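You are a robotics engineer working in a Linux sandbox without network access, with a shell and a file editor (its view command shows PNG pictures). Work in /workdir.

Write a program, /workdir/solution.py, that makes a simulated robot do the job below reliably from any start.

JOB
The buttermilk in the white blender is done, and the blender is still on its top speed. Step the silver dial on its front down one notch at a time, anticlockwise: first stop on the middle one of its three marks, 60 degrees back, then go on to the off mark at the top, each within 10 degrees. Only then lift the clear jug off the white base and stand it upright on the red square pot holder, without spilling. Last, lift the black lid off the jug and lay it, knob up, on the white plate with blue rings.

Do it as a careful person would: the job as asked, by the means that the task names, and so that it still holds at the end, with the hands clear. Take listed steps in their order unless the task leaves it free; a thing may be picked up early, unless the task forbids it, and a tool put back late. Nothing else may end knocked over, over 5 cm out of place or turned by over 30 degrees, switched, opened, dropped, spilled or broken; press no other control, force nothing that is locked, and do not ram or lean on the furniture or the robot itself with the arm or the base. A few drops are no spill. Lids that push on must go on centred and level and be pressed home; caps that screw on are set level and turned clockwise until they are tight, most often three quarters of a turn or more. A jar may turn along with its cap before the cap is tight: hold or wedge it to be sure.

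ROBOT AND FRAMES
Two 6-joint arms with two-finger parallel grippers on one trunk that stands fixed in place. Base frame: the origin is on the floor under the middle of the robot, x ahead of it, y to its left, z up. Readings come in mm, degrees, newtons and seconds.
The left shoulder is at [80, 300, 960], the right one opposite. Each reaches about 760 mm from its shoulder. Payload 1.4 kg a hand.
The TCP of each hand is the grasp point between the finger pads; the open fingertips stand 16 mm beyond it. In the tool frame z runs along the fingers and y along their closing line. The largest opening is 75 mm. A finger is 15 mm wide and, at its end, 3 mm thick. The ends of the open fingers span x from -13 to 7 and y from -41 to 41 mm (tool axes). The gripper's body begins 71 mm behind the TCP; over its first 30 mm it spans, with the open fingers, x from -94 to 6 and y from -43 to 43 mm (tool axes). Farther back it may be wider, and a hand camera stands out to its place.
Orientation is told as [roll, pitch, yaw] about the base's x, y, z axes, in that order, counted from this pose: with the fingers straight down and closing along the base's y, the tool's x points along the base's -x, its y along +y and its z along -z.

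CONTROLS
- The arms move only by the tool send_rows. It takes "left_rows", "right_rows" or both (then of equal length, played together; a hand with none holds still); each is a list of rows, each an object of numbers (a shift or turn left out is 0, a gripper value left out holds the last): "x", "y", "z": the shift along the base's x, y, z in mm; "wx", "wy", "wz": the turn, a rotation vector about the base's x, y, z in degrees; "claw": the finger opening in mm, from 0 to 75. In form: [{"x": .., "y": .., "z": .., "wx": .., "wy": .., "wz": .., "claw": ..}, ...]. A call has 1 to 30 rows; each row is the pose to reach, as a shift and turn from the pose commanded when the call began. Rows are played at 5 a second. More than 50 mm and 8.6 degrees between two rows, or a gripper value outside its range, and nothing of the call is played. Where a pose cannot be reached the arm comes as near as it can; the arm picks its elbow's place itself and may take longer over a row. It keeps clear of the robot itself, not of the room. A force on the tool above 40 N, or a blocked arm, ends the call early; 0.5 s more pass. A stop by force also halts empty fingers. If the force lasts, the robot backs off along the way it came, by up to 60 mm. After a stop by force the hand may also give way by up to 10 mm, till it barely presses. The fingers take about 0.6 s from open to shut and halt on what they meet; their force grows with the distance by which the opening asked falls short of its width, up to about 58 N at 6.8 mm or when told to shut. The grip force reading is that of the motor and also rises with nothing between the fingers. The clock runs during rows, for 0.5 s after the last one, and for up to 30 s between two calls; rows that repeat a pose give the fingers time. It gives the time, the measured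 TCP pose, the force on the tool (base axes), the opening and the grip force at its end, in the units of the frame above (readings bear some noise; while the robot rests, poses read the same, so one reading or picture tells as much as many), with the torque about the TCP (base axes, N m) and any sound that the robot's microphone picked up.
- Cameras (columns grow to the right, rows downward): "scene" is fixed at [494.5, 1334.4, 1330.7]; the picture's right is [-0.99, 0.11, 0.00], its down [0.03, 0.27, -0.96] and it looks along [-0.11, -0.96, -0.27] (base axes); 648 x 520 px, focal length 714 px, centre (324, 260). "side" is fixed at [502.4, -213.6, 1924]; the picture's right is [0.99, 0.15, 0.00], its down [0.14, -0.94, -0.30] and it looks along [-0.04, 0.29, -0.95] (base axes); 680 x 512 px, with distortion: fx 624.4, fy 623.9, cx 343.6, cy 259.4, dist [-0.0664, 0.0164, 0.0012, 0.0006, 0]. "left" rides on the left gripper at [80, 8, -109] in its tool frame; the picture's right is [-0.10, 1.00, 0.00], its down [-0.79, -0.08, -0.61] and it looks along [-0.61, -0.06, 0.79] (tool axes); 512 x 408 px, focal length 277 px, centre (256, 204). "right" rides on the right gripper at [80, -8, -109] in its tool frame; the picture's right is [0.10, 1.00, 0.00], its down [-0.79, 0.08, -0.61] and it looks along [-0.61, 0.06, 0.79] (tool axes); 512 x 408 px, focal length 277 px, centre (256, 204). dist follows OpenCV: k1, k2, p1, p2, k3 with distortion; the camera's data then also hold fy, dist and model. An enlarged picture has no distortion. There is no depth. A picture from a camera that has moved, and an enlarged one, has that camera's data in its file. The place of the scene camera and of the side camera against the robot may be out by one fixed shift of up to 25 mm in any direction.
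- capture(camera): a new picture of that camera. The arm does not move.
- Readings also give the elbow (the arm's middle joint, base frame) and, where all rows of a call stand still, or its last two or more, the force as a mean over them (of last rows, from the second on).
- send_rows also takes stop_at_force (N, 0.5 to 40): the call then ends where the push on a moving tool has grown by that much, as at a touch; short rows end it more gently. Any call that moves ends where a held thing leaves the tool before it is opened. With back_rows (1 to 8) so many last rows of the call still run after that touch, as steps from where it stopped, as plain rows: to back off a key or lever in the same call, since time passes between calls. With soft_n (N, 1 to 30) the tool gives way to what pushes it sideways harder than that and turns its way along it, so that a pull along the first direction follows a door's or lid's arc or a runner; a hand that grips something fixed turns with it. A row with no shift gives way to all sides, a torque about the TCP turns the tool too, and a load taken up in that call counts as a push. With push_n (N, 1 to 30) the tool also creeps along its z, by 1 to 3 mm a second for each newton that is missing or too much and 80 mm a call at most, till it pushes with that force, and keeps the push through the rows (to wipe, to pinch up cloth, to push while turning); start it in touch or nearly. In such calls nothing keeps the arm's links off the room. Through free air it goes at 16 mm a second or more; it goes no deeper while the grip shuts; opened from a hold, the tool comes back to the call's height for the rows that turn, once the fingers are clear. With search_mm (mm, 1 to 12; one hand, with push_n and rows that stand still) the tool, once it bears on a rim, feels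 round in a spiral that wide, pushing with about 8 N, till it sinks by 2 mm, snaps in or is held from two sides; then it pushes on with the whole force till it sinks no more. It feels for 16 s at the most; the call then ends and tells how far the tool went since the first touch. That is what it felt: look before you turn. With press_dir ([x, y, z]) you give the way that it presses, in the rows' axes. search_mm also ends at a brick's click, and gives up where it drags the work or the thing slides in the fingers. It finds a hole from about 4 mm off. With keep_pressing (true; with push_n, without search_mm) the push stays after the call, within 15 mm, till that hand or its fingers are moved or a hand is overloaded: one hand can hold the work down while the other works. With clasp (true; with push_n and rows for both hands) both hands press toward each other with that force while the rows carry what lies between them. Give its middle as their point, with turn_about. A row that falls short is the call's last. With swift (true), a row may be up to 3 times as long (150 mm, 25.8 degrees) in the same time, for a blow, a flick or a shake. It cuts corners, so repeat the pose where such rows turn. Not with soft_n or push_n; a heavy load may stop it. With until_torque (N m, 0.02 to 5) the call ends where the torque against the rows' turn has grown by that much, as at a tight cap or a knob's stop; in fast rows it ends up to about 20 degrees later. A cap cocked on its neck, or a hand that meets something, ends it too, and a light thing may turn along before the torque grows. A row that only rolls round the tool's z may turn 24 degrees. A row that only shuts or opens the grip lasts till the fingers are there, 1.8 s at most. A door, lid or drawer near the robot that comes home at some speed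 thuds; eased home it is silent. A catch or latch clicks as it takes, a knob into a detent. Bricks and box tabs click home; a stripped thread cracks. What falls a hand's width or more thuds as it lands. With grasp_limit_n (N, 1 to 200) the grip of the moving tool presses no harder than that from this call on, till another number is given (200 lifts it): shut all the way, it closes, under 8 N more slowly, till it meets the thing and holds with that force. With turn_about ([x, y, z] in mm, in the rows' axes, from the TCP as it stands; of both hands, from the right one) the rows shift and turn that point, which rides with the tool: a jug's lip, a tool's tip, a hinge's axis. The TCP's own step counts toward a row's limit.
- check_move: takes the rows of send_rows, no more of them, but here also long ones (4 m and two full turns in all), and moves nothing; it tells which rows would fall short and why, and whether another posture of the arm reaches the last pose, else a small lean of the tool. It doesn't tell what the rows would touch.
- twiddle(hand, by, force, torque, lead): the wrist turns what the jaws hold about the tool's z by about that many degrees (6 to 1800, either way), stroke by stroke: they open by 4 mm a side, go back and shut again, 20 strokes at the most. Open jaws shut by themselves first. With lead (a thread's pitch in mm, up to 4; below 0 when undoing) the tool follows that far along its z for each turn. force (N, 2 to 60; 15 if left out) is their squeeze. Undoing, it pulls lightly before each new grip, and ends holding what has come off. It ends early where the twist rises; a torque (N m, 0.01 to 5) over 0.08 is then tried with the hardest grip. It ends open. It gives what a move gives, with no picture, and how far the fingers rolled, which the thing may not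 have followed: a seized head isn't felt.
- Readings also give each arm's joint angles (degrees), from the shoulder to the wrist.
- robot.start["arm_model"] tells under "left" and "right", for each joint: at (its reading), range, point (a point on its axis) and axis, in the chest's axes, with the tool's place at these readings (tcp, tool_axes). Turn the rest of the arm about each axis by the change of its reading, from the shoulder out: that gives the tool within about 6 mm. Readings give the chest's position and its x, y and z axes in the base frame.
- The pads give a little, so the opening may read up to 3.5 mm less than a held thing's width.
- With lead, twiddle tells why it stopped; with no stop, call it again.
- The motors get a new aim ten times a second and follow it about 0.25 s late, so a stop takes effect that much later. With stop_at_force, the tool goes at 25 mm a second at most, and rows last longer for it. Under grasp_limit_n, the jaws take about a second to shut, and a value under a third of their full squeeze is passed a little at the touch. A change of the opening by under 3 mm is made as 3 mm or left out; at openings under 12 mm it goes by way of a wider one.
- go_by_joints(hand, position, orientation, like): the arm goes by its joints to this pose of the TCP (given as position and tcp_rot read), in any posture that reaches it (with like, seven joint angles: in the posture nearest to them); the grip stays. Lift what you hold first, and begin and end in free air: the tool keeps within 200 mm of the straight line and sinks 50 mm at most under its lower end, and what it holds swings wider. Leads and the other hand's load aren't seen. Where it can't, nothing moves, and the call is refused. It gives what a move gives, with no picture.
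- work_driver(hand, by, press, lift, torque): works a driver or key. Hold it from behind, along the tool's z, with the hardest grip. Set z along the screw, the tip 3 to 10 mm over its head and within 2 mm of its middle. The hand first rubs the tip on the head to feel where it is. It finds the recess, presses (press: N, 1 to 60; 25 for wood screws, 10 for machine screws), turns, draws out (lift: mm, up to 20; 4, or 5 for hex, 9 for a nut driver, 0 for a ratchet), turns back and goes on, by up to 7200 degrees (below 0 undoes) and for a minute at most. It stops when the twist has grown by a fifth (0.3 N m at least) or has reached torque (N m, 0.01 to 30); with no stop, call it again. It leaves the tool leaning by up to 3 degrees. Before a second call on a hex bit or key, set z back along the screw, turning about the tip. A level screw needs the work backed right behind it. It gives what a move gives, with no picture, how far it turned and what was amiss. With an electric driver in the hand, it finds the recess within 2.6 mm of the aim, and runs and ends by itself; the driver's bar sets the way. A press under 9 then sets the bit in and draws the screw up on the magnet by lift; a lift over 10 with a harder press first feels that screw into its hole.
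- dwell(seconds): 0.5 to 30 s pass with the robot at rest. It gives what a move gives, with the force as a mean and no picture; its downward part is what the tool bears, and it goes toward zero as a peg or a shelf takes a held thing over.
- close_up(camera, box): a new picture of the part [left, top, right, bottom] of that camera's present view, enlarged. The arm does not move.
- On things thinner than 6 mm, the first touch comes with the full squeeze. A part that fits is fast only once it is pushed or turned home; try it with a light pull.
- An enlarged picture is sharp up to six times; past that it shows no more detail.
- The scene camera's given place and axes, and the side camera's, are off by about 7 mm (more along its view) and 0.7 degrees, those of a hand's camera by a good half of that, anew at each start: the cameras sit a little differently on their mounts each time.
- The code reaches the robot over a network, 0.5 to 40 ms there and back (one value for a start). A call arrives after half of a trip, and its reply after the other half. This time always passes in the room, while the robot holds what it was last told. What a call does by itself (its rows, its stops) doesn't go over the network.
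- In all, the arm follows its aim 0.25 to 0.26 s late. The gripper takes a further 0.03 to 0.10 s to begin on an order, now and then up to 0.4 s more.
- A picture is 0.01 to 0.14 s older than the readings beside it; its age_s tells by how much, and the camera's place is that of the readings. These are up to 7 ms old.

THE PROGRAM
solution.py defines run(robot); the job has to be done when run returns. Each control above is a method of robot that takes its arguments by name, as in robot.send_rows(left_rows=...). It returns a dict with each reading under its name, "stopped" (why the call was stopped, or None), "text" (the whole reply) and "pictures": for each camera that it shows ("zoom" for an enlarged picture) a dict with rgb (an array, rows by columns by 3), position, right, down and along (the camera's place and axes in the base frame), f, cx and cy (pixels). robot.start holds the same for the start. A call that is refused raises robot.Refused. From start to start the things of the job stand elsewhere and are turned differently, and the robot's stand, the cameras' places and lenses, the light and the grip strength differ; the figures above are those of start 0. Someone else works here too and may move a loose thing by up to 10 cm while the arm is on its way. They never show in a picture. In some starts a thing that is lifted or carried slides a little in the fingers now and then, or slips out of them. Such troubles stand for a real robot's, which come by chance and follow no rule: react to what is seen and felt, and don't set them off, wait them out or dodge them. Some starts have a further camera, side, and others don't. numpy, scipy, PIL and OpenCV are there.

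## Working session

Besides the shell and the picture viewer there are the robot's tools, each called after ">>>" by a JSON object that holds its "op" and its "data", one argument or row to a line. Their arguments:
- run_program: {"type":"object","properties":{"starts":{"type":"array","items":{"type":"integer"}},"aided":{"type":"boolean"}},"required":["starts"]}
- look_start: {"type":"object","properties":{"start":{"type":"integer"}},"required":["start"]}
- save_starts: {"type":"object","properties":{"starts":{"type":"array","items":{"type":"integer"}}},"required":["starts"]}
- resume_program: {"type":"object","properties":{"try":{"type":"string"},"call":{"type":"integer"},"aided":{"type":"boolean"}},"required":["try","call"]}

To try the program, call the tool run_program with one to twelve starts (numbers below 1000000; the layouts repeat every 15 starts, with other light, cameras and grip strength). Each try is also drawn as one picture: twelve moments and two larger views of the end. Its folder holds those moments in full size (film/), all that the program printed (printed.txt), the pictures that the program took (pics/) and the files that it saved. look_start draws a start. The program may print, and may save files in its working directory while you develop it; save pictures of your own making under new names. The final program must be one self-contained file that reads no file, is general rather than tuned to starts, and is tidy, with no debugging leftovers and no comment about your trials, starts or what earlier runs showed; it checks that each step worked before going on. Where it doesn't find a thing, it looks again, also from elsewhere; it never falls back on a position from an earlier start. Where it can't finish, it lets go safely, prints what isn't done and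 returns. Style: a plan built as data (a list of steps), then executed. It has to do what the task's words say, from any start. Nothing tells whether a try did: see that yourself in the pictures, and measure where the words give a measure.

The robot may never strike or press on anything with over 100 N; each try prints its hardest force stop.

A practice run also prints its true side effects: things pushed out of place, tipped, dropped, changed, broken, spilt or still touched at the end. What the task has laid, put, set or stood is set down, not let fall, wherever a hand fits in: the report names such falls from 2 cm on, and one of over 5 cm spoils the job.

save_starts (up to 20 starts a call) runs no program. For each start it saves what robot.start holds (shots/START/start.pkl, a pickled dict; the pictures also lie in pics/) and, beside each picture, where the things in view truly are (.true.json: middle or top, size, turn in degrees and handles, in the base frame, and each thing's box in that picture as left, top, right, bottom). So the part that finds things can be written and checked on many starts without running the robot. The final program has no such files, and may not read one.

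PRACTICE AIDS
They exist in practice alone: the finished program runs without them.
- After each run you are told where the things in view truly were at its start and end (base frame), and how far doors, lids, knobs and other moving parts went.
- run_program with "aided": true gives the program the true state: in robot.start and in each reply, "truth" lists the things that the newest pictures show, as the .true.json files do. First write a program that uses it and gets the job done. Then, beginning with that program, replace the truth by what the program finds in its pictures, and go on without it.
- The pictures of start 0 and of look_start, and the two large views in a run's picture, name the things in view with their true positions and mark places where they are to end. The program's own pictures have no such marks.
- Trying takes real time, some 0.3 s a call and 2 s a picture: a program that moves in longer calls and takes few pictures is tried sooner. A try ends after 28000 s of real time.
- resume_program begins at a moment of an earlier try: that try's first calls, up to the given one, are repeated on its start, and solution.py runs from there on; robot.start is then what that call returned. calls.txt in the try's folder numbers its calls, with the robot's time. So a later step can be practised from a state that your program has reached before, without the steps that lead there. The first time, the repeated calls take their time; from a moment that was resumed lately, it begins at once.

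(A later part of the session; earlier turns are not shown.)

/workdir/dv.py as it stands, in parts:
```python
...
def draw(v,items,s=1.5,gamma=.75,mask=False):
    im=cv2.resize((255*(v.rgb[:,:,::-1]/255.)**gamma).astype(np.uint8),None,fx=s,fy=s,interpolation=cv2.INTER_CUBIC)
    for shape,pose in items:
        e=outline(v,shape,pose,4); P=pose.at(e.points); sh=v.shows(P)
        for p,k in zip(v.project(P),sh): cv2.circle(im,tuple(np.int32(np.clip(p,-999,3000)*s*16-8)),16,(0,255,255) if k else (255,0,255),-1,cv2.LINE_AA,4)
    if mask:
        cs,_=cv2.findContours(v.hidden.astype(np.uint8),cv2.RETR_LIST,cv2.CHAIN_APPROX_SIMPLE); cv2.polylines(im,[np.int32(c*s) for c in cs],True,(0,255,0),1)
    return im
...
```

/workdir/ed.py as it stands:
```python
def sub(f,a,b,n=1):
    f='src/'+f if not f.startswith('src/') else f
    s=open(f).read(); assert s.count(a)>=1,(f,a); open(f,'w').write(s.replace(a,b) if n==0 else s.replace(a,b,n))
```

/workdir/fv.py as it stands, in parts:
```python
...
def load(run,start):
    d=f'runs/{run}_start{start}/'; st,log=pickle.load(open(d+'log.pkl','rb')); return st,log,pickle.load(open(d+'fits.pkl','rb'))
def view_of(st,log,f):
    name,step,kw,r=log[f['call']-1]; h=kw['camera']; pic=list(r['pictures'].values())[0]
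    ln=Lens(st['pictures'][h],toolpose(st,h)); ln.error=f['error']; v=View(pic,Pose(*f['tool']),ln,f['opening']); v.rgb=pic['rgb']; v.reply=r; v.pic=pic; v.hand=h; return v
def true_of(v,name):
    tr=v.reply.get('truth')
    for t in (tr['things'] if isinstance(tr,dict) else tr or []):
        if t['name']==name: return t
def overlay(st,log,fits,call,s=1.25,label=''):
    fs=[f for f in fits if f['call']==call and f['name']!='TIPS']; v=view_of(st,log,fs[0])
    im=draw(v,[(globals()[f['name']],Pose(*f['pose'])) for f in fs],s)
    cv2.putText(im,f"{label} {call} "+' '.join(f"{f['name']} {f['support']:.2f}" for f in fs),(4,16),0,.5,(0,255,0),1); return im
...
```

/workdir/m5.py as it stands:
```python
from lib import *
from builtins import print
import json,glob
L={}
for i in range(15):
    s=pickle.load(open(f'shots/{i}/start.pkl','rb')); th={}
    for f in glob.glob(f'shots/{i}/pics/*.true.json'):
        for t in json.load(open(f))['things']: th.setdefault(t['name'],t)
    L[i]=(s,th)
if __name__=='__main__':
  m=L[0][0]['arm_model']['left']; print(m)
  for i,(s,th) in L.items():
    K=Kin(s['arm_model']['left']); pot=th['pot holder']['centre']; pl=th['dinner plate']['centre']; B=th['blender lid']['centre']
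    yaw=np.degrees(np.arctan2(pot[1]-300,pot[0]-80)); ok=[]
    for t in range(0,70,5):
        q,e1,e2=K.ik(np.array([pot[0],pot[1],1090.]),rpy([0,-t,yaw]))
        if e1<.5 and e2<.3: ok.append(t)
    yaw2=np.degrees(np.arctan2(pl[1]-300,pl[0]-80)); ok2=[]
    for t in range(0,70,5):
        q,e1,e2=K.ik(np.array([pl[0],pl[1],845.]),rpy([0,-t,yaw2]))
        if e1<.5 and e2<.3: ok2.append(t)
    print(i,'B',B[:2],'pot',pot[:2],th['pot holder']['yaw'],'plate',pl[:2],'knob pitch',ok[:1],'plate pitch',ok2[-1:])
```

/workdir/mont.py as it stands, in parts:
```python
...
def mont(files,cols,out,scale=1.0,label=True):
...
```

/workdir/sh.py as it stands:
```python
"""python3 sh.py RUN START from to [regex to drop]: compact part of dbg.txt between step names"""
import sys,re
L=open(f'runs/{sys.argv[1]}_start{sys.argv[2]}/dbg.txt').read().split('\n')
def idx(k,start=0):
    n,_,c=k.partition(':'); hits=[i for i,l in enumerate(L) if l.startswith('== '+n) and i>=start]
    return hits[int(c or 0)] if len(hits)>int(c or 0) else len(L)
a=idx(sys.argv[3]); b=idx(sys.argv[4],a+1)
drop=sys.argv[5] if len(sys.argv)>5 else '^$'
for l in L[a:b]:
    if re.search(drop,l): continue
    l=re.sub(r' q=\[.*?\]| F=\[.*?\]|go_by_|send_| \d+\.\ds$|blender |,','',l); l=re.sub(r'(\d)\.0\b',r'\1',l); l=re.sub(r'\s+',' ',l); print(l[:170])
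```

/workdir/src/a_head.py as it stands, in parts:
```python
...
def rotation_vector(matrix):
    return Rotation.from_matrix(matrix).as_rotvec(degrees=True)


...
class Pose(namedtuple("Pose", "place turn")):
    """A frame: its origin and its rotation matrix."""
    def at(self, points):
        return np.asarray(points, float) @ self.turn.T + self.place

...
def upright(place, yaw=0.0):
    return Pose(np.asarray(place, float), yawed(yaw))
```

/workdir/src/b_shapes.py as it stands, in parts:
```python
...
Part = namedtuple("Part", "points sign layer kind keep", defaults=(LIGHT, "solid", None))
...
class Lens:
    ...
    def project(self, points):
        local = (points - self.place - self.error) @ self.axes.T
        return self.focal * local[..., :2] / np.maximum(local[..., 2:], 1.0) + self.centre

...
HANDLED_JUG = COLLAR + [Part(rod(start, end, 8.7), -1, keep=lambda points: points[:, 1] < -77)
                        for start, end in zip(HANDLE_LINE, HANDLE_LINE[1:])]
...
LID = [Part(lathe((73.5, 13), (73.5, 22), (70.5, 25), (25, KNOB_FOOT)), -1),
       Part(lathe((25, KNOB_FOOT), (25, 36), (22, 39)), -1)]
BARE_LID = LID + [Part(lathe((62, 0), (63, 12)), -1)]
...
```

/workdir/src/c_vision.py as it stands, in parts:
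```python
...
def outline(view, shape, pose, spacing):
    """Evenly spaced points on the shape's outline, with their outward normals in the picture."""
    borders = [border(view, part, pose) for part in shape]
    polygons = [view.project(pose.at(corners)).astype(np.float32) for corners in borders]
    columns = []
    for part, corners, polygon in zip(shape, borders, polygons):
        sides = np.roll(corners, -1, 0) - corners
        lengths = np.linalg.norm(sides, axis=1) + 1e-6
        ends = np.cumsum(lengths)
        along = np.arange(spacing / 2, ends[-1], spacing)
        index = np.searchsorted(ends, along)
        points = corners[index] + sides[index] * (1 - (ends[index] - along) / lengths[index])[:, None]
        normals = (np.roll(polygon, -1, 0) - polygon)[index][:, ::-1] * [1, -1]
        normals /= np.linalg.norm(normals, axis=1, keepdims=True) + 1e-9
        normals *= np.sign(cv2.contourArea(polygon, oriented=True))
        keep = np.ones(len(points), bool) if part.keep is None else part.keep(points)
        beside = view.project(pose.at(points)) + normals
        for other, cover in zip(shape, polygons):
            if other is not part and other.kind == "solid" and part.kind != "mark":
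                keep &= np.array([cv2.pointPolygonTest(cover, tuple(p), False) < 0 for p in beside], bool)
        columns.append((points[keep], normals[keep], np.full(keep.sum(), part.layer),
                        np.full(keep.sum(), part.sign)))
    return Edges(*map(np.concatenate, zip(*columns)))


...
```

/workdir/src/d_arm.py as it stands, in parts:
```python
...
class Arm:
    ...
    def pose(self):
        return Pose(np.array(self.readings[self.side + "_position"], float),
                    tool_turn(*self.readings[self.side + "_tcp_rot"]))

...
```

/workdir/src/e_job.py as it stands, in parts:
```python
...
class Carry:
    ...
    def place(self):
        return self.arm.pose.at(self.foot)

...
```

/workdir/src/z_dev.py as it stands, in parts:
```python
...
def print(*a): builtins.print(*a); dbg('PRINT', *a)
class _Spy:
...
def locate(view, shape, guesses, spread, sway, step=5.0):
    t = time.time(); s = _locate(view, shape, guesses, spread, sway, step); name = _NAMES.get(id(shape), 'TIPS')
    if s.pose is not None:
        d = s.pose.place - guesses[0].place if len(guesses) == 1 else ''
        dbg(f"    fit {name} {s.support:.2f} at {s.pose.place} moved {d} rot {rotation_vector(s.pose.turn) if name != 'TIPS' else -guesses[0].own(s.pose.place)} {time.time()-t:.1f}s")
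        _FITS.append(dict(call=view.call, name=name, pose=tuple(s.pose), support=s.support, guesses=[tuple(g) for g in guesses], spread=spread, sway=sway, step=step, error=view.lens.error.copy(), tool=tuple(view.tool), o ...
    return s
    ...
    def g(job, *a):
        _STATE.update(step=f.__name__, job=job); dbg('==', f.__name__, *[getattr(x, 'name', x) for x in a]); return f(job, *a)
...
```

View /workdir/v/a.png

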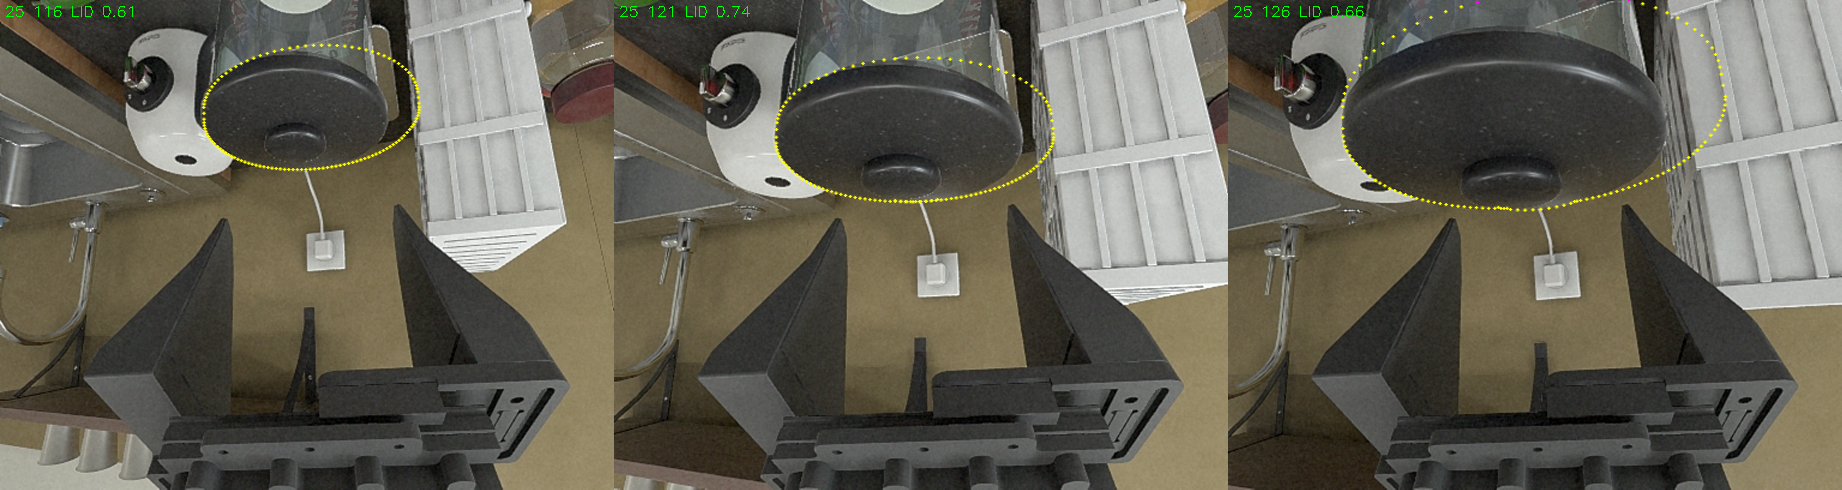

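```bash
cd /workdir; cat > sup.py <<'E'
"""python3 sup.py RUN...: support statistics by shape and stage"""
import sys,glob,pickle,numpy as np,collections
np.set_printoptions(suppress=True,precision=2,linewidth=200)
R=collections.defaultdict(list)
for run in sys.argv[1:]:
    for d in glob.glob(f'runs/{run}_start*'):
        for f in pickle.load(open(d+'/fits.pkl','rb')):
            mv=f['pose'][0]-f['guesses'][0][0] if len(f['guesses'])==1 else np.zeros(3)
            R[(f['name'],f['stage'],tuple(f['spread']))].append((f['support'],d.split('start')[1],f['call'],np.abs(mv)))
for k,v in R.items():
    v.sort(key=lambda e:e[0]); print(*k,len(v),'med %.2f'%v[len(v)//2][0],'low',' '.join(f'{a:.2f}({b}:{c})' for a,b,c,_ in v[:3]),'maxmove',np.max([e[3] for e in v],0).round())
E
python3 sup.py 019 023; python3 tl.py | tail -5
```

```text
TIPS find_blender (10, 10, 10) 17 med 1.00 low 0.92(23:5) 0.99(30:5) 1.00(21:5) maxmove [13.  5.  5.]
BLENDER find_blender (56, 56, 56) 17 med 1.00 low 0.99(33:5) 1.00(21:5) 1.00(23:5) maxmove [0. 0. 0.]
DISC turn_dial (24, 24, 24) 66 med 1.00 low 1.00(21:7) 1.00(21:12) 1.00(21:22) maxmove [10. 12. 13.]
DISC check_dial (24, 24, 24) 32 med 1.00 low 1.00(21:20) 1.00(21:35) 1.00(23:18) maxmove [5. 6. 8.]
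TIPS watch_over (10, 10, 10) 32 med 1.00 low 0.68(27:37) 0.74(22:38) 0.74(22:34) maxmove [ 7. 13.  7.]
POT_HOLDER watch_over (56, 56, 56) 16 med 0.97 low 0.94(21:38) 0.94(33:37) 0.94(27:37) maxmove [0. 0. 0.]
POT_HOLDER watch_over (24, 24, 24) 16 med 0.98 low 0.98(23:37) 0.98(33:40) 0.98(27:40) maxmove [8. 9. 7.]
TIPS take_jug (10, 10, 10) 16 med 0.91 low 0.75(24:40) 0.77(33:41) 0.81(21:42) maxmove [7. 9. 6.]
BLENDER take_jug (56, 56, 56) 16 med 0.84 low 0.74(31:59) 0.78(23:38) 0.79(29:42) maxmove [0. 0. 0.]
HANDLED_JUG take_jug (28, 28, 28) 16 med 0.93 low 0.90(29:44) 0.91(33:43) 0.92(27:43) maxmove [14. 18. 23.]
HANDLED_JUG take_jug (3, 14, 14) 16 med 0.87 low 0.77(29:47) 0.82(23:43) 0.83(20:47) maxmove [ 4. 10.  6.]
POT_HOLDER set_down (12, 12, 0) 69 med 0.98 low 0.93(32:82) 0.96(21:88) 0.96(33:83) maxmove [8. 5. 1.]
COLLAR set_down (40, 40, 40) 37 med 0.85 low 0.65(26:91) 0.67(26:94) 0.72(26:97) maxmove [17. 12. 24.]
COLLAR set_down (16, 16, 16) 6 med 0.94 low 0.91(22:110) 0.92(21:111) 0.93(23:106) maxmove [7. 7. 7.]
COLLAR check_placed (24, 24, 24) 6 med 0.94 low 0.88(20:115) 0.91(21:117) 0.91(22:116) maxmove [ 4. 11.  8.]
POT_HOLDER check_placed (12, 12, 0) 16 med 1.00 low 0.96(27:105) 0.96(21:117) 0.97(25:107) maxmove [2. 3. 0.]
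PLATE watch_over (56, 56, 56) 19 med 1.00 low 0.85(22:149) 0.85(28:111) 0.86(22:164) maxmove [0. 0. 0.]
PLATE watch_over (24, 24, 24) 19 med 1.00 low 0.83(22:152) 0.83(22:167) 0.94(34:117) maxmove [ 5. 16.  6.]
TIPS take_lid (10, 10, 10) 16 med 1.00 low 0.99(26:127) 0.99(29:127) 1.00(21:126) maxmove [7. 7. 7.]
LID take_lid (32, 32, 32) 19 med 0.87 low 0.38(22:154) 0.39(22:169) 0.61(25:116) maxmove [36. 18. 22.]
LID take_lid (12, 12, 12) 17 med 0.95 low 0.74(25:121) 0.90(23:124) 0.90(33:122) maxmove [ 8.  5. 11.]
LID take_lid (6, 6, 6) 17 med 0.95 low 0.66(25:126) 0.90(34:128) 0.90(29:135) maxmove [3. 4. 6.]
PLATE set_down (12, 12, 0) 52 med 1.00 low 0.84(32:161) 0.88(27:164) 0.89(34:161) maxmove [1. 1. 0.]
BARE_LID set_down (40, 40, 40) 24 med 0.75 low 0.57(21:149) 0.64(22:140) 0.64(30:140) maxmove [15. 30.  5.]
BARE_LID set_down (16, 16, 16) 5 med 0.79 low 0.77(34:161) 0.77(20:167) 0.79(32:161) maxmove [1. 9. 3.]
BARE_LID check_placed (24, 24, 24) 5 med 0.92 low 0.87(32:166) 0.91(23:172) 0.92(20:172) maxmove [ 9. 10.  8.]
PLATE check_placed (12, 12, 0) 14 med 1.00 low 0.88(34:166) 0.96(33:171) 0.98(31:182) maxmove [0. 0. 0.]
HANDLED_JUG take_jug (1, 6, 6) 10 med 0.86 low 0.62(29:50) 0.81(27:49) 0.83(25:49) maxmove [0. 3. 5.]
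COLLAR set_down (24, 24, 2) 10 med 0.94 low 0.92(22:103) 0.93(26:113) 0.93(29:113) maxmove [7. 9. 2.]
COLLAR check_placed (24, 24, 1) 10 med 0.91 low 0.90(31:121) 0.90(26:118) 0.90(22:108) maxmove [7. 9. 0.]
BARE_LID set_down (24, 24, 2) 9 med 0.80 low 0.76(26:169) 0.77(27:164) 0.77(33:166) maxmove [ 1. 11.  2.]
BARE_LID check_placed (24, 24, 1) 9 med 0.90 low 0.84(27:169) 0.88(33:171) 0.88(28:170) maxmove [11.  8.  1.]
POT_HOLDER raw/derotated mean [-4.9  2.2  2.6 -2.2  7.1  0.6] sd [ 9.7  7.6 13.4  8.5  5.3  4. ]
LID raw/derotated mean [ 2.2  0.6 -0.9  3.6  0.8 -0.3] sd [2.4 4.  7.2 7.1 5.5 3.7]
BLENDER raw/derotated mean [4.  7.5 3.6 4.4 2.1 3.1] sd [ 3.4 11.7 17.6  7.   9.2  3.5]
HANDLED_JUG raw/derotated mean [ 2.1  1.2  7.6  2.2 -0.4  5. ] sd [ 2.8  5.3 19.6  6.3  4.2  6.8]
PLATE raw/derotated mean [ 0.6 11.  12.5 -2.2  1.5 -0.6] sd [ 8.9 11.2 18.  11.3  3.6  3. ]
```

```bash
cd /workdir; cat > t1.py <<'E'
from fv import *
ims=[]
for run,s,c in (('023',26,91),('023',26,94),('019',21,149),('023',22,140),('023',30,140),('023',29,50)):
    st,log,fits=load(run,s); ims.append(overlay(st,log,fits,c,1.0,s))
mont(ims,3,'v/a.png',1)
E
python3 t1.py
```

```text
(no output)
```

View /workdir/v/a.png

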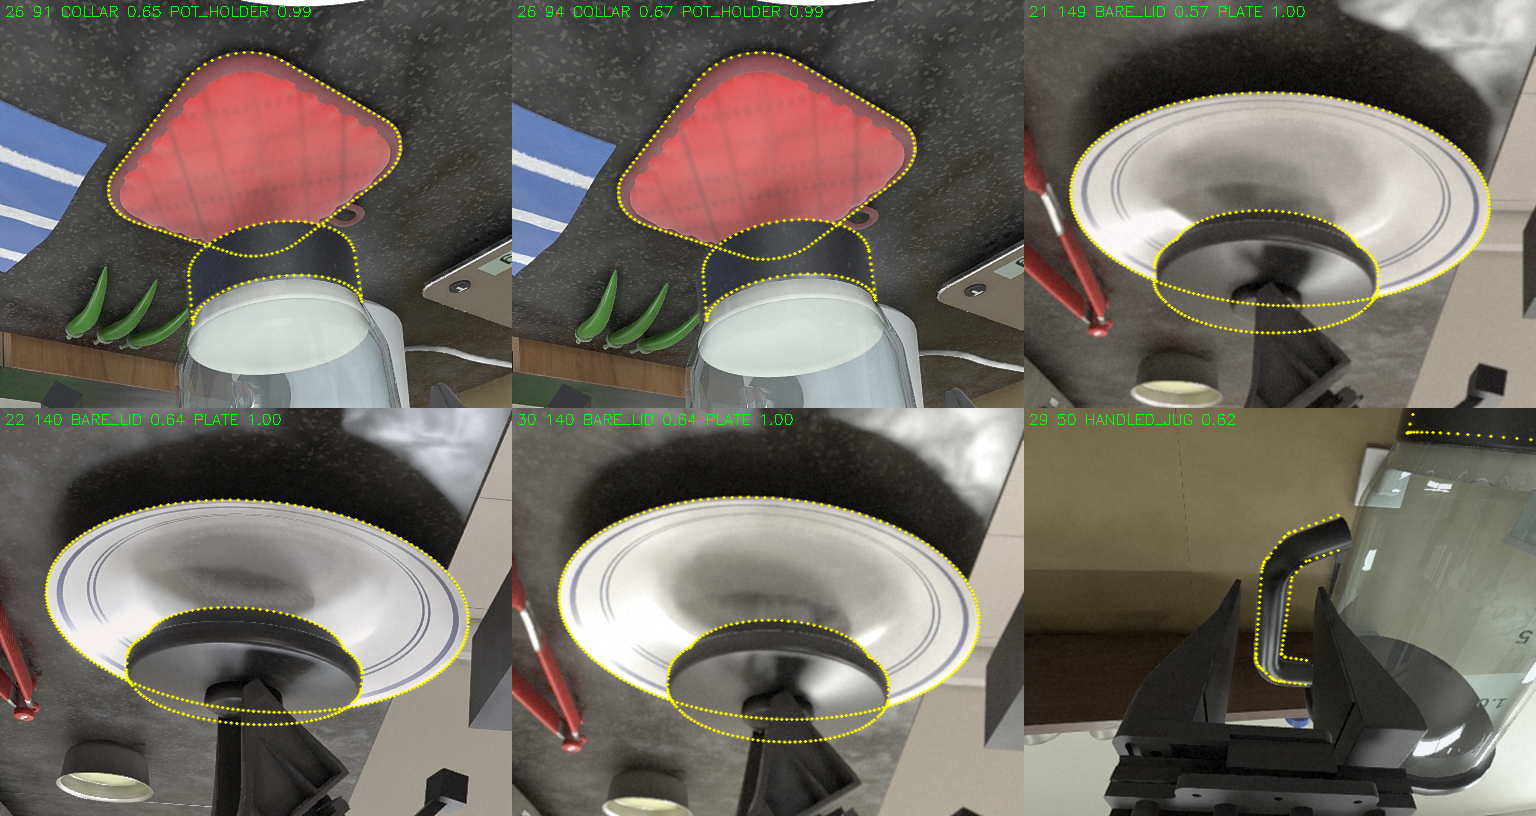

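```bash
cd /workdir; python3 sh.py 019 23 lift set_down 'TRUE (pot|dinner|mixer|blender lid)' | cut -c1-140 | head -42; echo; python3 sh.py 019 22 lift:1 rest 'TRUE (pot|dinner|mixer|blender jug)' | cut -c1-140 | head -30
```

```text
== lift
[49] t=72 capture right
 TRUE jug [671 -35 1053] tilt 0 yaw -89 z [950 1155] [[671 -118 1077]]
 in hand 0.68 handle at [-4.1 1.9 -0.2] turned [-2. 2. 4.1]
[50] t=73.2 joints right p=[690.3 -119.9 1048.8] r=[10.6 -82.5 -11.5] w=17.2 g=55.7 foot=[682.5 -11.5 935.8]
 aim [680.2 -13.4 931.1] lag [2.3 1.9 4.6]
[51] t=73.9 joints right p=[691.1 -120.5 1050.6] r=[15.8 -82.7 -16.4] w=17.2 g=54.7 foot=[683.5 -10.9 938.7]
 aim [680.2 -13.4 931.1] lag [3.3 2.5 7.5]
[52] t=73.9 capture right
 TRUE jug [671 -36 1053] tilt 0 yaw -89 z [950 1155] [[672 -119 1077]]
 in hand 0.71 handle at [-4.1 2.4 -0.4] turned [-2.7 2. 3.9]
[53] t=75.1 joints right p=[690.6 -121 1053.5] r=[12.1 -81.2 -12.7] w=17.2 g=54.7 foot=[679.8 -11.7 941.6]
 aim [680.2 -13.4 954.5] lag [ -0.3 1.7 -12.9]
[54] t=75.9 joints right p=[694.6 -113.6 1102.9] r=[54.1 -82.1 -53.5] w=35.2 g=3.4 foot=[689.7 4.1 999.4]
[55] t=77.4 dwell 
 aim [680.2 -13.4 977.8] lag [4.9 4.6 7.4]
[56] t=77.4 capture right
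 TRUE jug [673 -36 1084] tilt 7 yaw -91 z [971 1198] [[674 -120 1106]]
 in hand 0.46 handle at [13.7 -0. -5.5] turned [ 1. 8.3 -1.3]
[57] t=78.5 joints right p=[690.3 -121.9 1101.9] r=[15 -80.9 -15.4] w=16.8 g=55.2 foot=[678.9 -11.6 991. ]
 aim [ 680.2 -13.4 1001.1] lag [ -1.3 1.8 -10.1]
[58] t=79.7 joints right p=[677 -107.4 1099.4] r=[12.5 -80.6 -11.5] w=16.8 g=54.7 foot=[662.1 1.9 988. ]
 aim [ 660.8 1.3 1001.2] lag [ 1.3 0.6 -13.3]
[59] t=79.7 capture right
 TRUE jug [655 -23 1087] tilt 9 yaw -90 z [974 1200] [[660 -107 1110]]
 in hand 0.47 handle at [12.8 0.6 -4.8] turned [ 0.2 7.5 -0.9]
[60] t=81 joints right p=[660.5 -92.4 1102.9] r=[13.1 -80.8 -10.4] w=16.8 g=55.2 foot=[642.8 16.5 991.5]
 aim [ 641.4 16. 1001.4] lag [ 1.4 0.5 -9.9]
[61] t=81.7 joints right p=[644.6 -77 1101.6] r=[11.3 -80.5 -6.8] w=16.7 g=54.8 foot=[622.8 30.8 989.9]
 aim [ 622. 30.7 1001.5] lag [ 0.8 0.1 -11.6]
[62] t=81.7 capture right
 TRUE jug [620 7 1087] tilt 8 yaw -89 z [976 1198] [[625 -76 1111]]
 in hand 0.48 handle at [15.3 0.7 -5.4] turned [ 1.4 4.5 -1.5]
[63] t=82.9 joints right p=[628.9 -62.1 1103.4] r=[11.1 -80.6 -4.8] w=16.6 g=54.7 foot=[603.9 44.9 991.6]
 aim [ 602.6 45.4 1001.6] lag [ 1.3 -0.5 -10.1]
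[64] t=83.7 joints right p=[612.4 -45.5 1101.6] r=[10.1 -80.5 -1.8] w=16.6 g=55 foot=[583.4 60.3 989.5]
 aim [ 583.2 60.1 1001.8] lag [ 0.2 0.2 -12.2]
[65] t=83.7 capture right
 TRUE jug [582 38 1087] tilt 8 yaw -85 z [976 1198] [[593 -44 1111]]
 in hand 0.47 handle at [15.3 0.3 -7.2] turned [ 0.6 5. -1.8]
[66] t=84.8 joints right p=[596.4 -29.9 1102.5] r=[9.6 -80.4 0.5] w=16.6 g=55.5 foot=[563.9 74.7 990.3]
 aim [ 563.8 74.8 1001.9] lag [ 0.1 -0.1 -11.6]

== lift
[135] t=147.7 rows left p=[543.1 154.5 1059.3] r=[-1.9 -48 -16.1] w=49.8 g=25.9 foot=[ 552.1 151.1 1015.4]
 aim [ 552. 151.4 1015.4] lag [ 0.1 -0.3 -0.1]
[136] t=148.4 rows left p=[542.8 153.8 1059] r=[-1.9 -47.9 -16.2] w=49.8 g=25.8 foot=[ 551.7 150.4 1015. ]
 aim [ 552. 151.4 1015.4] lag [-0.3 -1. -0.4]
[137] t=149.4 rows left p=[543.7 155.2 1108.8] r=[-1.9 -48.9 -16.1] w=49.8 g=25.7 foot=[ 553.3 151.6 1065. ]
 aim [ 552. 151.4 1060.4] lag [1.3 0.2 4.6]
[138] t=151.1 rows left p=[429.3 276.3 1104.2] r=[-1.6 -48 -16] w=49.3 g=30.7 foot=[ 438.3 273.1 1060.3]
 aim [ 433.9 274.9 1058.2] lag [ 4.4 -1.7 2.1]
[139] t=153.4 rows left p=[363.3 343.6 1104.9] r=[-1.1 -49 -17.1] w=0 g=22 foot=[ 373.1 340.3 1061.1] STOPPED stopped in row 3 (left hand): 
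PRINT Trouble: the left arm stopped: stopped in row 3 (left hand): the held thing left the tool; the commanded pose is now the measured one.
== recover
[140] t=154.8 rows left p=[363.3 343.9 1104.9] r=[-1.1 -49 -17] w=25 g=0
[141] t=156.3 rows left p=[317.8 360.6 1143.5] r=[-1.5 -48.4 -16.6] w=25 g=0
[142] t=157.5 rows right p=[296.5 -24.8 1088.8] r=[0.4 -49.2 88.1] w=74.9 g=0
[143] t=159 rows right p=[297.2 -73.7 1125.6] r=[1.2 -48.6 87.4] w=74.9 g=0.1
[144] t=160.4 rows left p=[338.4 320.9 1110.1] r=[0.3 -30.5 -0.2] w=74.9 g=0
[145] t=163.6 rows right p=[340.7 -318.8 1107] r=[0.2 -29.5 0.2] w=74.9 g=0.1
```

```bash
cd /workdir; cat > t1.py <<'E'
from fv import *
import glob,time
np.set_printoptions(suppress=True,precision=1,linewidth=200)
HANDLE=HANDLED_JUG[1:]
LOW=[p._replace(keep=lambda q:q[:,2]<21) for p in BARE_LID]
for d in sorted(glob.glob('runs/019_*')+glob.glob('runs/023_*')+glob.glob('runs/016_start10')):
    run,s=d[5:].split('_start'); st,log,fits=load(run,s)
    fl=[f for f in fits if f['name']=='LID']; f=fl[0]; v=view_of(st,log,f); g=Pose(*f['guesses'][0]); g=upright(np.r_[g.place[:2],1004]); ref=Pose(*fl[min(2,len(fl)-1)]['pose'])
    o=[run,s]
    for sw in (3,6):
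        t=time.time(); r=locate(v,LID,[g],(40,40,40),(sw,sw,0),4); o+=['%.2f'%r.support,r.pose.place-ref.place]
    o+=['%.1fs'%(time.time()-t),'moved',r.pose.place-g.place]
    for f in [f for f in fits if f['name']=='HANDLED_JUG'][2:3]:
        r=locate(view_of(st,log,f),HANDLE,[Pose(*f['guesses'][0])],f['spread'],f['sway'],f['step']); o+=['H %.2f'%r.support,r.pose.place-f['pose'][0]]
    for f in [f for f in fits if f['name']=='BARE_LID'][:1]:
        r=locate(view_of(st,log,f),LOW,[Pose(*f['guesses'][0])],f['spread'],f['sway'],f['step']); o+=['B %.2f'%r.support,r.pose.place-f['pose'][0]]
    print(*o)
E
python3 t1.py
```

```text
016 10 0.68 [22.  -5.6  5.3] 0.68 [22.1 -5.7  5.3] 0.4s moved [ 27.7 -13.9  24.7] B 1.00 [ 0.4  3.4 -0.6]
019 20 0.93 [ 3.2 -1.4 -1.9] 0.93 [ 3.2 -1.4 -1.9] 0.4s moved [-1.9  1.7 -3.3] B 1.00 [ 1.1 10.9 -4.5]
019 21 0.91 [ 1.5 -6.6 -3.9] 0.93 [ 1.5 -6.6 -4. ] 0.5s moved [-3.8 -3.8 -7.5] B 1.00 [ 0.9 11.7 -4.1]
019 22 0.84 [16.9 -9.7  3.1] 0.84 [16.8 -9.7  3.2] 0.5s moved [25.4 -4.1 14.6]
019 23 0.71 [ 3.2 -5.2 -1.6] 0.72 [ 3.2 -5.2 -1.6] 0.4s moved [ 0.6  5.8 -1.3] B 1.00 [-0.3 10.5 -4.1]
019 32 0.93 [ 2.4 -0.8 -4.6] 0.93 [ 2.4 -0.8 -4.6] 0.5s moved [  4.4  -3.6 -11.7] B 1.00 [ 1.5 10.1 -4.4]
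019 34 0.95 [ 2.2 -4.  -4.1] 0.95 [ 2.2 -4.  -4.1] 0.5s moved [  8.4   9.1 -10.3] B 1.00 [ 2.5  9.2 -3.9]
023 22 0.87 [ 4.8 -5.9  5.3] 0.88 [ 4.9 -5.9  5.2] 0.4s moved [22.5 -5.8 15.8] H 0.87 [ 0.1 -0.   0.1] B 1.00 [-0.2 -2.4  1.7]
023 24 0.90 [ 2.3  3.7 -9.4] 0.89 [ 1.9  3.9 -9.1] 0.4s moved [  9.7  -8.  -16.7] H 0.86 [0. 0. 0.] B 1.00 [ 0.1 -1.6  1.7]
023 25 0.78 [ 34.9 -23.2  -0.4] 0.78 [ 35.1 -23.3  -0.5] 0.5s moved [ 32.7 -22.2  24.5] H 0.82 [ 0. -0. -0.]
023 26 0.84 [-0.7 -3.  -1.6] 0.84 [-0.6 -3.1 -1.6] 0.4s moved [-2.5 -2.4 -5.7] H 0.86 [0. 0. 0.] B 1.00 [-0.  -0.8  1.2]
023 27 0.87 [-4.4 -7.1 -6.5] 0.88 [-4.9 -6.8 -6. ] 0.4s moved [ 10.    3.  -15.8] H 0.81 [0. 0. 0.] B 1.00 [-0.  -1.4  1.9]
023 28 0.83 [ 2.8  2.  -1.4] 0.83 [ 2.9  2.  -1.4] 0.5s moved [ 6.4 -4.1 -1.8] H 0.86 [-0.  0. -0.] B 1.00 [-0.1 -2.6  2.6]
023 29 0.90 [-1.3  4.4 -6.6] 0.90 [-1.3  4.4 -6.6] 0.4s moved [ -5.    3.6 -15.9] H 0.73 [ 0.  -0.1  0.4] B 1.00 [ 0.1 -0.9  1.2]
023 30 0.79 [-1.2 -3.5 -3.2] 0.79 [-1.2 -3.6 -3.3] 0.4s moved [-1.9 -3.7 -6.9] H 0.85 [ 0.3 -0.1  0.4] B 1.00 [-0.1 -1.4  1.5]
023 31 0.86 [ 1.1  2.4 -0.5] 0.86 [ 1.1  2.4 -0.5] 0.4s moved [-5.1 -8.9 -1.7] H 0.88 [ 0.   0.1 -0.2] B 1.00 [-0.2 -2.   1.5]
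023 33 0.75 [ -0.1  -2.5 -15.9] 0.75 [ -0.4  -2.3 -15.6] 0.5s moved [ 23.2   6.8 -23.9] H 0.86 [-0.3  0.1 -0.4] B 1.00 [ 0.1 -0.8  2. ]
```

```bash
cd /workdir; cat > t1.py <<'E'
from fv import *
ims=[]
for run,s in (('016',10),('019',23),('023',25),('023',33),('023',30),('019',22)):
    st,log,fits=load(run,s)
    fl=[f for f in fits if f['name']=='LID']; f=fl[0]; v=view_of(st,log,f); g=Pose(*f['guesses'][0]); g=upright(np.r_[g.place[:2],1004])
    r=locate(v,LID,[g],(40,40,40),(5,5,0),4); im=draw(v,[(LID,r.pose)],2.0); c=(v.project(r.pose.at([0,0,20]))*2).astype(int)
    im=np.pad(im,((200,200),(300,300),(0,0)))[c[1]+20:c[1]+380,c[0]+40:c[0]+560].copy()
    cv2.putText(im,f"{s} {r.support:.2f}",(4,16),0,.5,(0,255,0),1); ims.append(im); print(s,r.pose.place.round(),true_of(v,'blender lid')['centre'],rotation_vector(r.pose.turn).round(1))
mont(ims,3,'v/a.png',1)
E
python3 t1.py
```

```text
10 [ 553.  159. 1029.] [529.0, 170.0, 1023.0] [ 2.5 -2.5  0. ]
23 [ 476.  176. 1003.] [471.0, 180.0, 1022.0] [-0.4 -1.1  0. ]
25 [ 567.  145. 1028.] [543.0, 155.0, 1022.0] [ 2.6 -2.4  0. ]
33 [539.  81. 980.] [532.0, 74.0, 1022.0] [4.3 0.7 0. ]
30 [474. 109. 997.] [473.0, 113.0, 1022.0] [-1.9  0.2  0. ]
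22 [ 569.  142. 1019.] [551.0, 154.0, 1022.0] [-0.9  0.9 -0. ]
```

View /workdir/v/a.png

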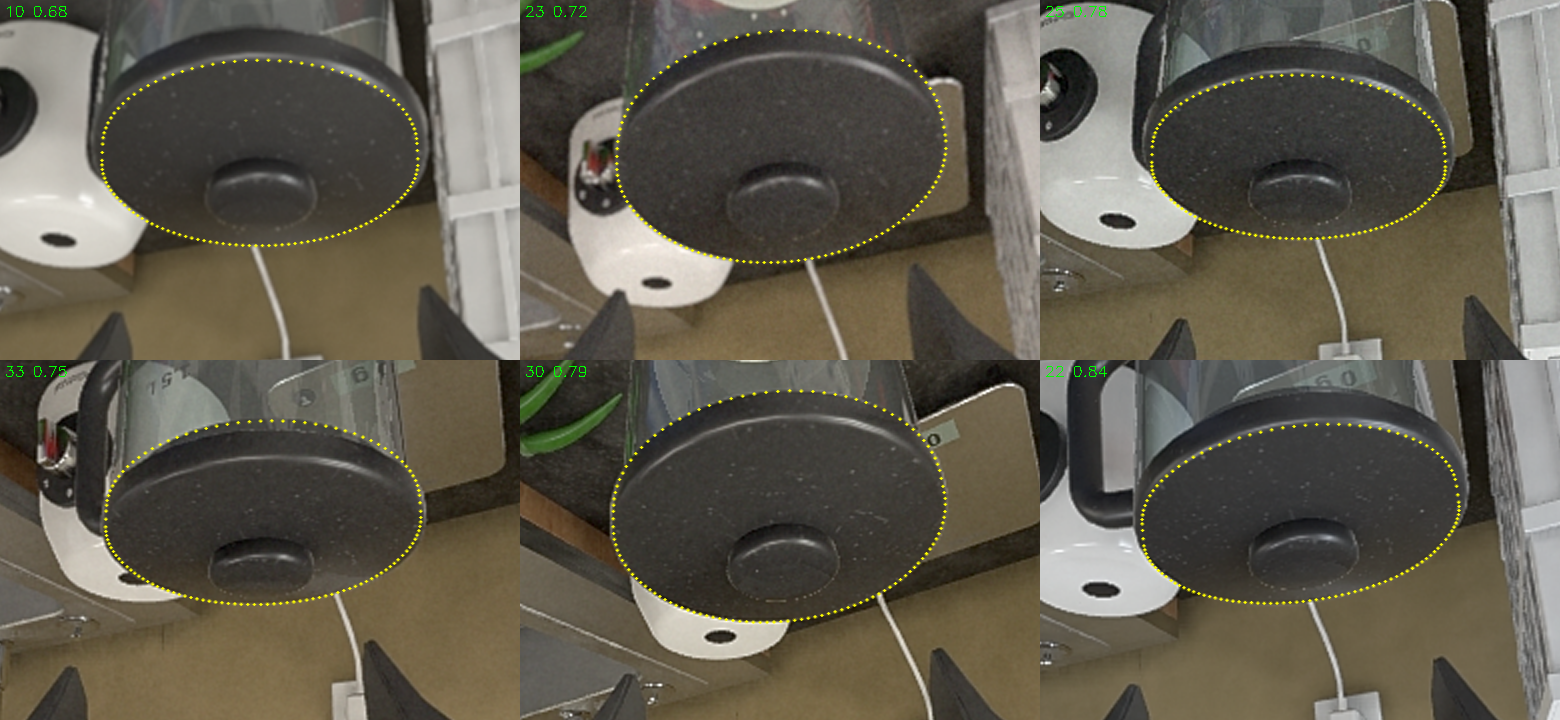

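```bash
cd /workdir; python3 - <<'E'
from ed import sub
sub('c_vision.py','''if other is not part and other.kind == "solid" and part.kind != "mark":''','''if other is not part and other.kind == part.kind == "solid":''')
E
cat > t1.py <<'E'
from fv import *
import glob,time
np.set_printoptions(suppress=True,precision=0,linewidth=200)
NEW=LID[:2]+[Part(np.array([[73.5,0,13],[73.5,0,22]]),-1,kind='band',keep=lambda p:p[:,2]>21.9),Part(np.array([[25,0,28],[25,0,36]]),-1,kind='band')]
ims=[]
for d in sorted(glob.glob('runs/019_*')+glob.glob('runs/023_*')+glob.glob('runs/016_start10')):
    run,s=d[5:].split('_start'); st,log,fits=load(run,s)
    fl=[f for f in fits if f['name']=='LID'][:3]; g=Pose(*fl[0]['guesses'][0]); g=upright(np.r_[g.place[:2],1004]); o=[run,s]; ps=[]
    for f,(sp,sw,step) in zip(fl,((40,5,4),(16,2,3),(6,1,2))):
        v=view_of(st,log,f); r=locate(v,NEW,[g],(sp,)*3,(sw,sw,0),step); g=r.pose; ps.append(r)
        if sp==40 and (run,s) in (('016','10'),('019','23'),('023','25'),('023','33'),('023','30'),('019','22')):
            im=draw(v,[(NEW,r.pose)],2.0); c=(v.project(r.pose.at([0,0,20]))*2).astype(int)
            im=np.pad(im,((200,200),(300,300),(0,0)))[c[1]+20:c[1]+380,c[0]+40:c[0]+560].copy(); cv2.putText(im,f"{s} {r.support:.2f}",(4,16),0,.5,(0,255,0),1); ims.append(im)
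    print(*o,*['%.2f %s'%(r.support,r.pose.place-g.place) for r in ps],'vs old',(g.place-fl[-1]['pose'][0]).round(1).tolist(),rotation_vector(ps[0].pose.turn)[:2],rotation_vector(g.turn)[:2])
mont(ims,3,'v/a.png',1)
E
python3 t1.py
```

```text
016 10 0.65 [ 2.  3. 11.] 0.88 [ 3. -1.  4.] 0.86 [0. 0. 0.] vs old [2.5, -0.9, -0.8] [ 2. -4.] [ 2. -5.]
019 20 0.83 [ 0.  0. -1.] 0.88 [ 1.  2. -1.] 0.87 [0. 0. 0.] vs old [2.7, -1.5, -1.1] [-2. -0.] [-2. -0.]
019 21 0.82 [-2. -5. -2.] 0.85 [ 0. -0. -1.] 0.87 [0. 0. 0.] vs old [2.7, -1.4, -1.3] [-3.  1.] [-3.  1.]
019 22 0.79 [ 4. -5.  5.] 0.87 [ 0. -1.  2.] 0.88 [0. 0. 0.] vs old [2.8, -1.0, -0.9] [-2. -2.] [-2. -2.]
019 23 0.71 [ 0. -4. -0.] 0.82 [-1. -2. -0.] 0.87 [0. 0. 0.] vs old [2.9, -1.1, -1.4] [-1. -1.] [-1. -1.]
019 32 0.82 [ 1.  0. -4.] 0.88 [ 1. -0. -1.] 0.85 [0. 0. 0.] vs old [2.8, -1.0, -1.0] [1. 3.] [1. 3.]
019 34 0.82 [-0. -2. -3.] 0.89 [-0. -1. -1.] 0.84 [0. 0. 0.] vs old [2.6, -1.6, -0.9] [-0.  3.] [-0.  3.]
023 22 0.79 [ 4. -6.  6.] 0.86 [ 1. -0.  2.] 0.87 [0. 0. 0.] vs old [-0.2, 0.0, 0.1] [-2. -2.] [-2. -2.]
023 24 0.78 [-0.  5. -7.] 0.84 [-0.  2. -1.] 0.85 [0. 0. 0.] vs old [0.3, -0.2, -0.3] [2. 3.] [2. 3.]
023 25 0.68 [ 2. -1. 10.] 0.83 [3. 0. 3.] 0.86 [0. 0. 0.] vs old [17.0, -18.2, -6.4] [ 1. -4.] [ 2. -5.]
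023 26 0.79 [-1. -3. -1.] 0.84 [-1. -1. -0.] 0.84 [0. 0. 0.] vs old [0.2, -0.0, 0.1] [-2.  0.] [-2.  0.]
023 27 0.76 [-5. -7. -6.] 0.85 [-2. -4. -1.] 0.87 [0. 0. 0.] vs old [-0.6, 0.0, 0.4] [3. 3.] [3. 3.]
023 28 0.77 [ 2.  2. -1.] 0.87 [ 0. -0.  0.] 0.83 [0. 0. 0.] vs old [0.7, -0.0, 0.1] [ 0. -2.] [ 0. -1.]
023 29 0.80 [-2.  5. -6.] 0.83 [ 0.  3. -2.] 0.82 [0. 0. 0.] vs old [0.5, 0.0, 0.1] [0. 2.] [0. 2.]
023 30 0.76 [-2. -4. -3.] 0.86 [-1. -3. -0.] 0.84 [0. 0. 0.] vs old [0.4, 0.2, 0.2] [-2.  1.] [-2.  1.]
023 31 0.79 [ 1.  2. -0.] 0.84 [1. 2. 1.] 0.84 [0. 0. 0.] vs old [0.0, 0.0, 0.1] [-3.  0.] [-3. -0.]
023 33 0.78 [ -4.  -1. -12.] 0.84 [-2. -0. -5.] 0.88 [0. 0. 0.] vs old [0.3, -0.2, -0.3] [5. 3.] [6. 3.]
```

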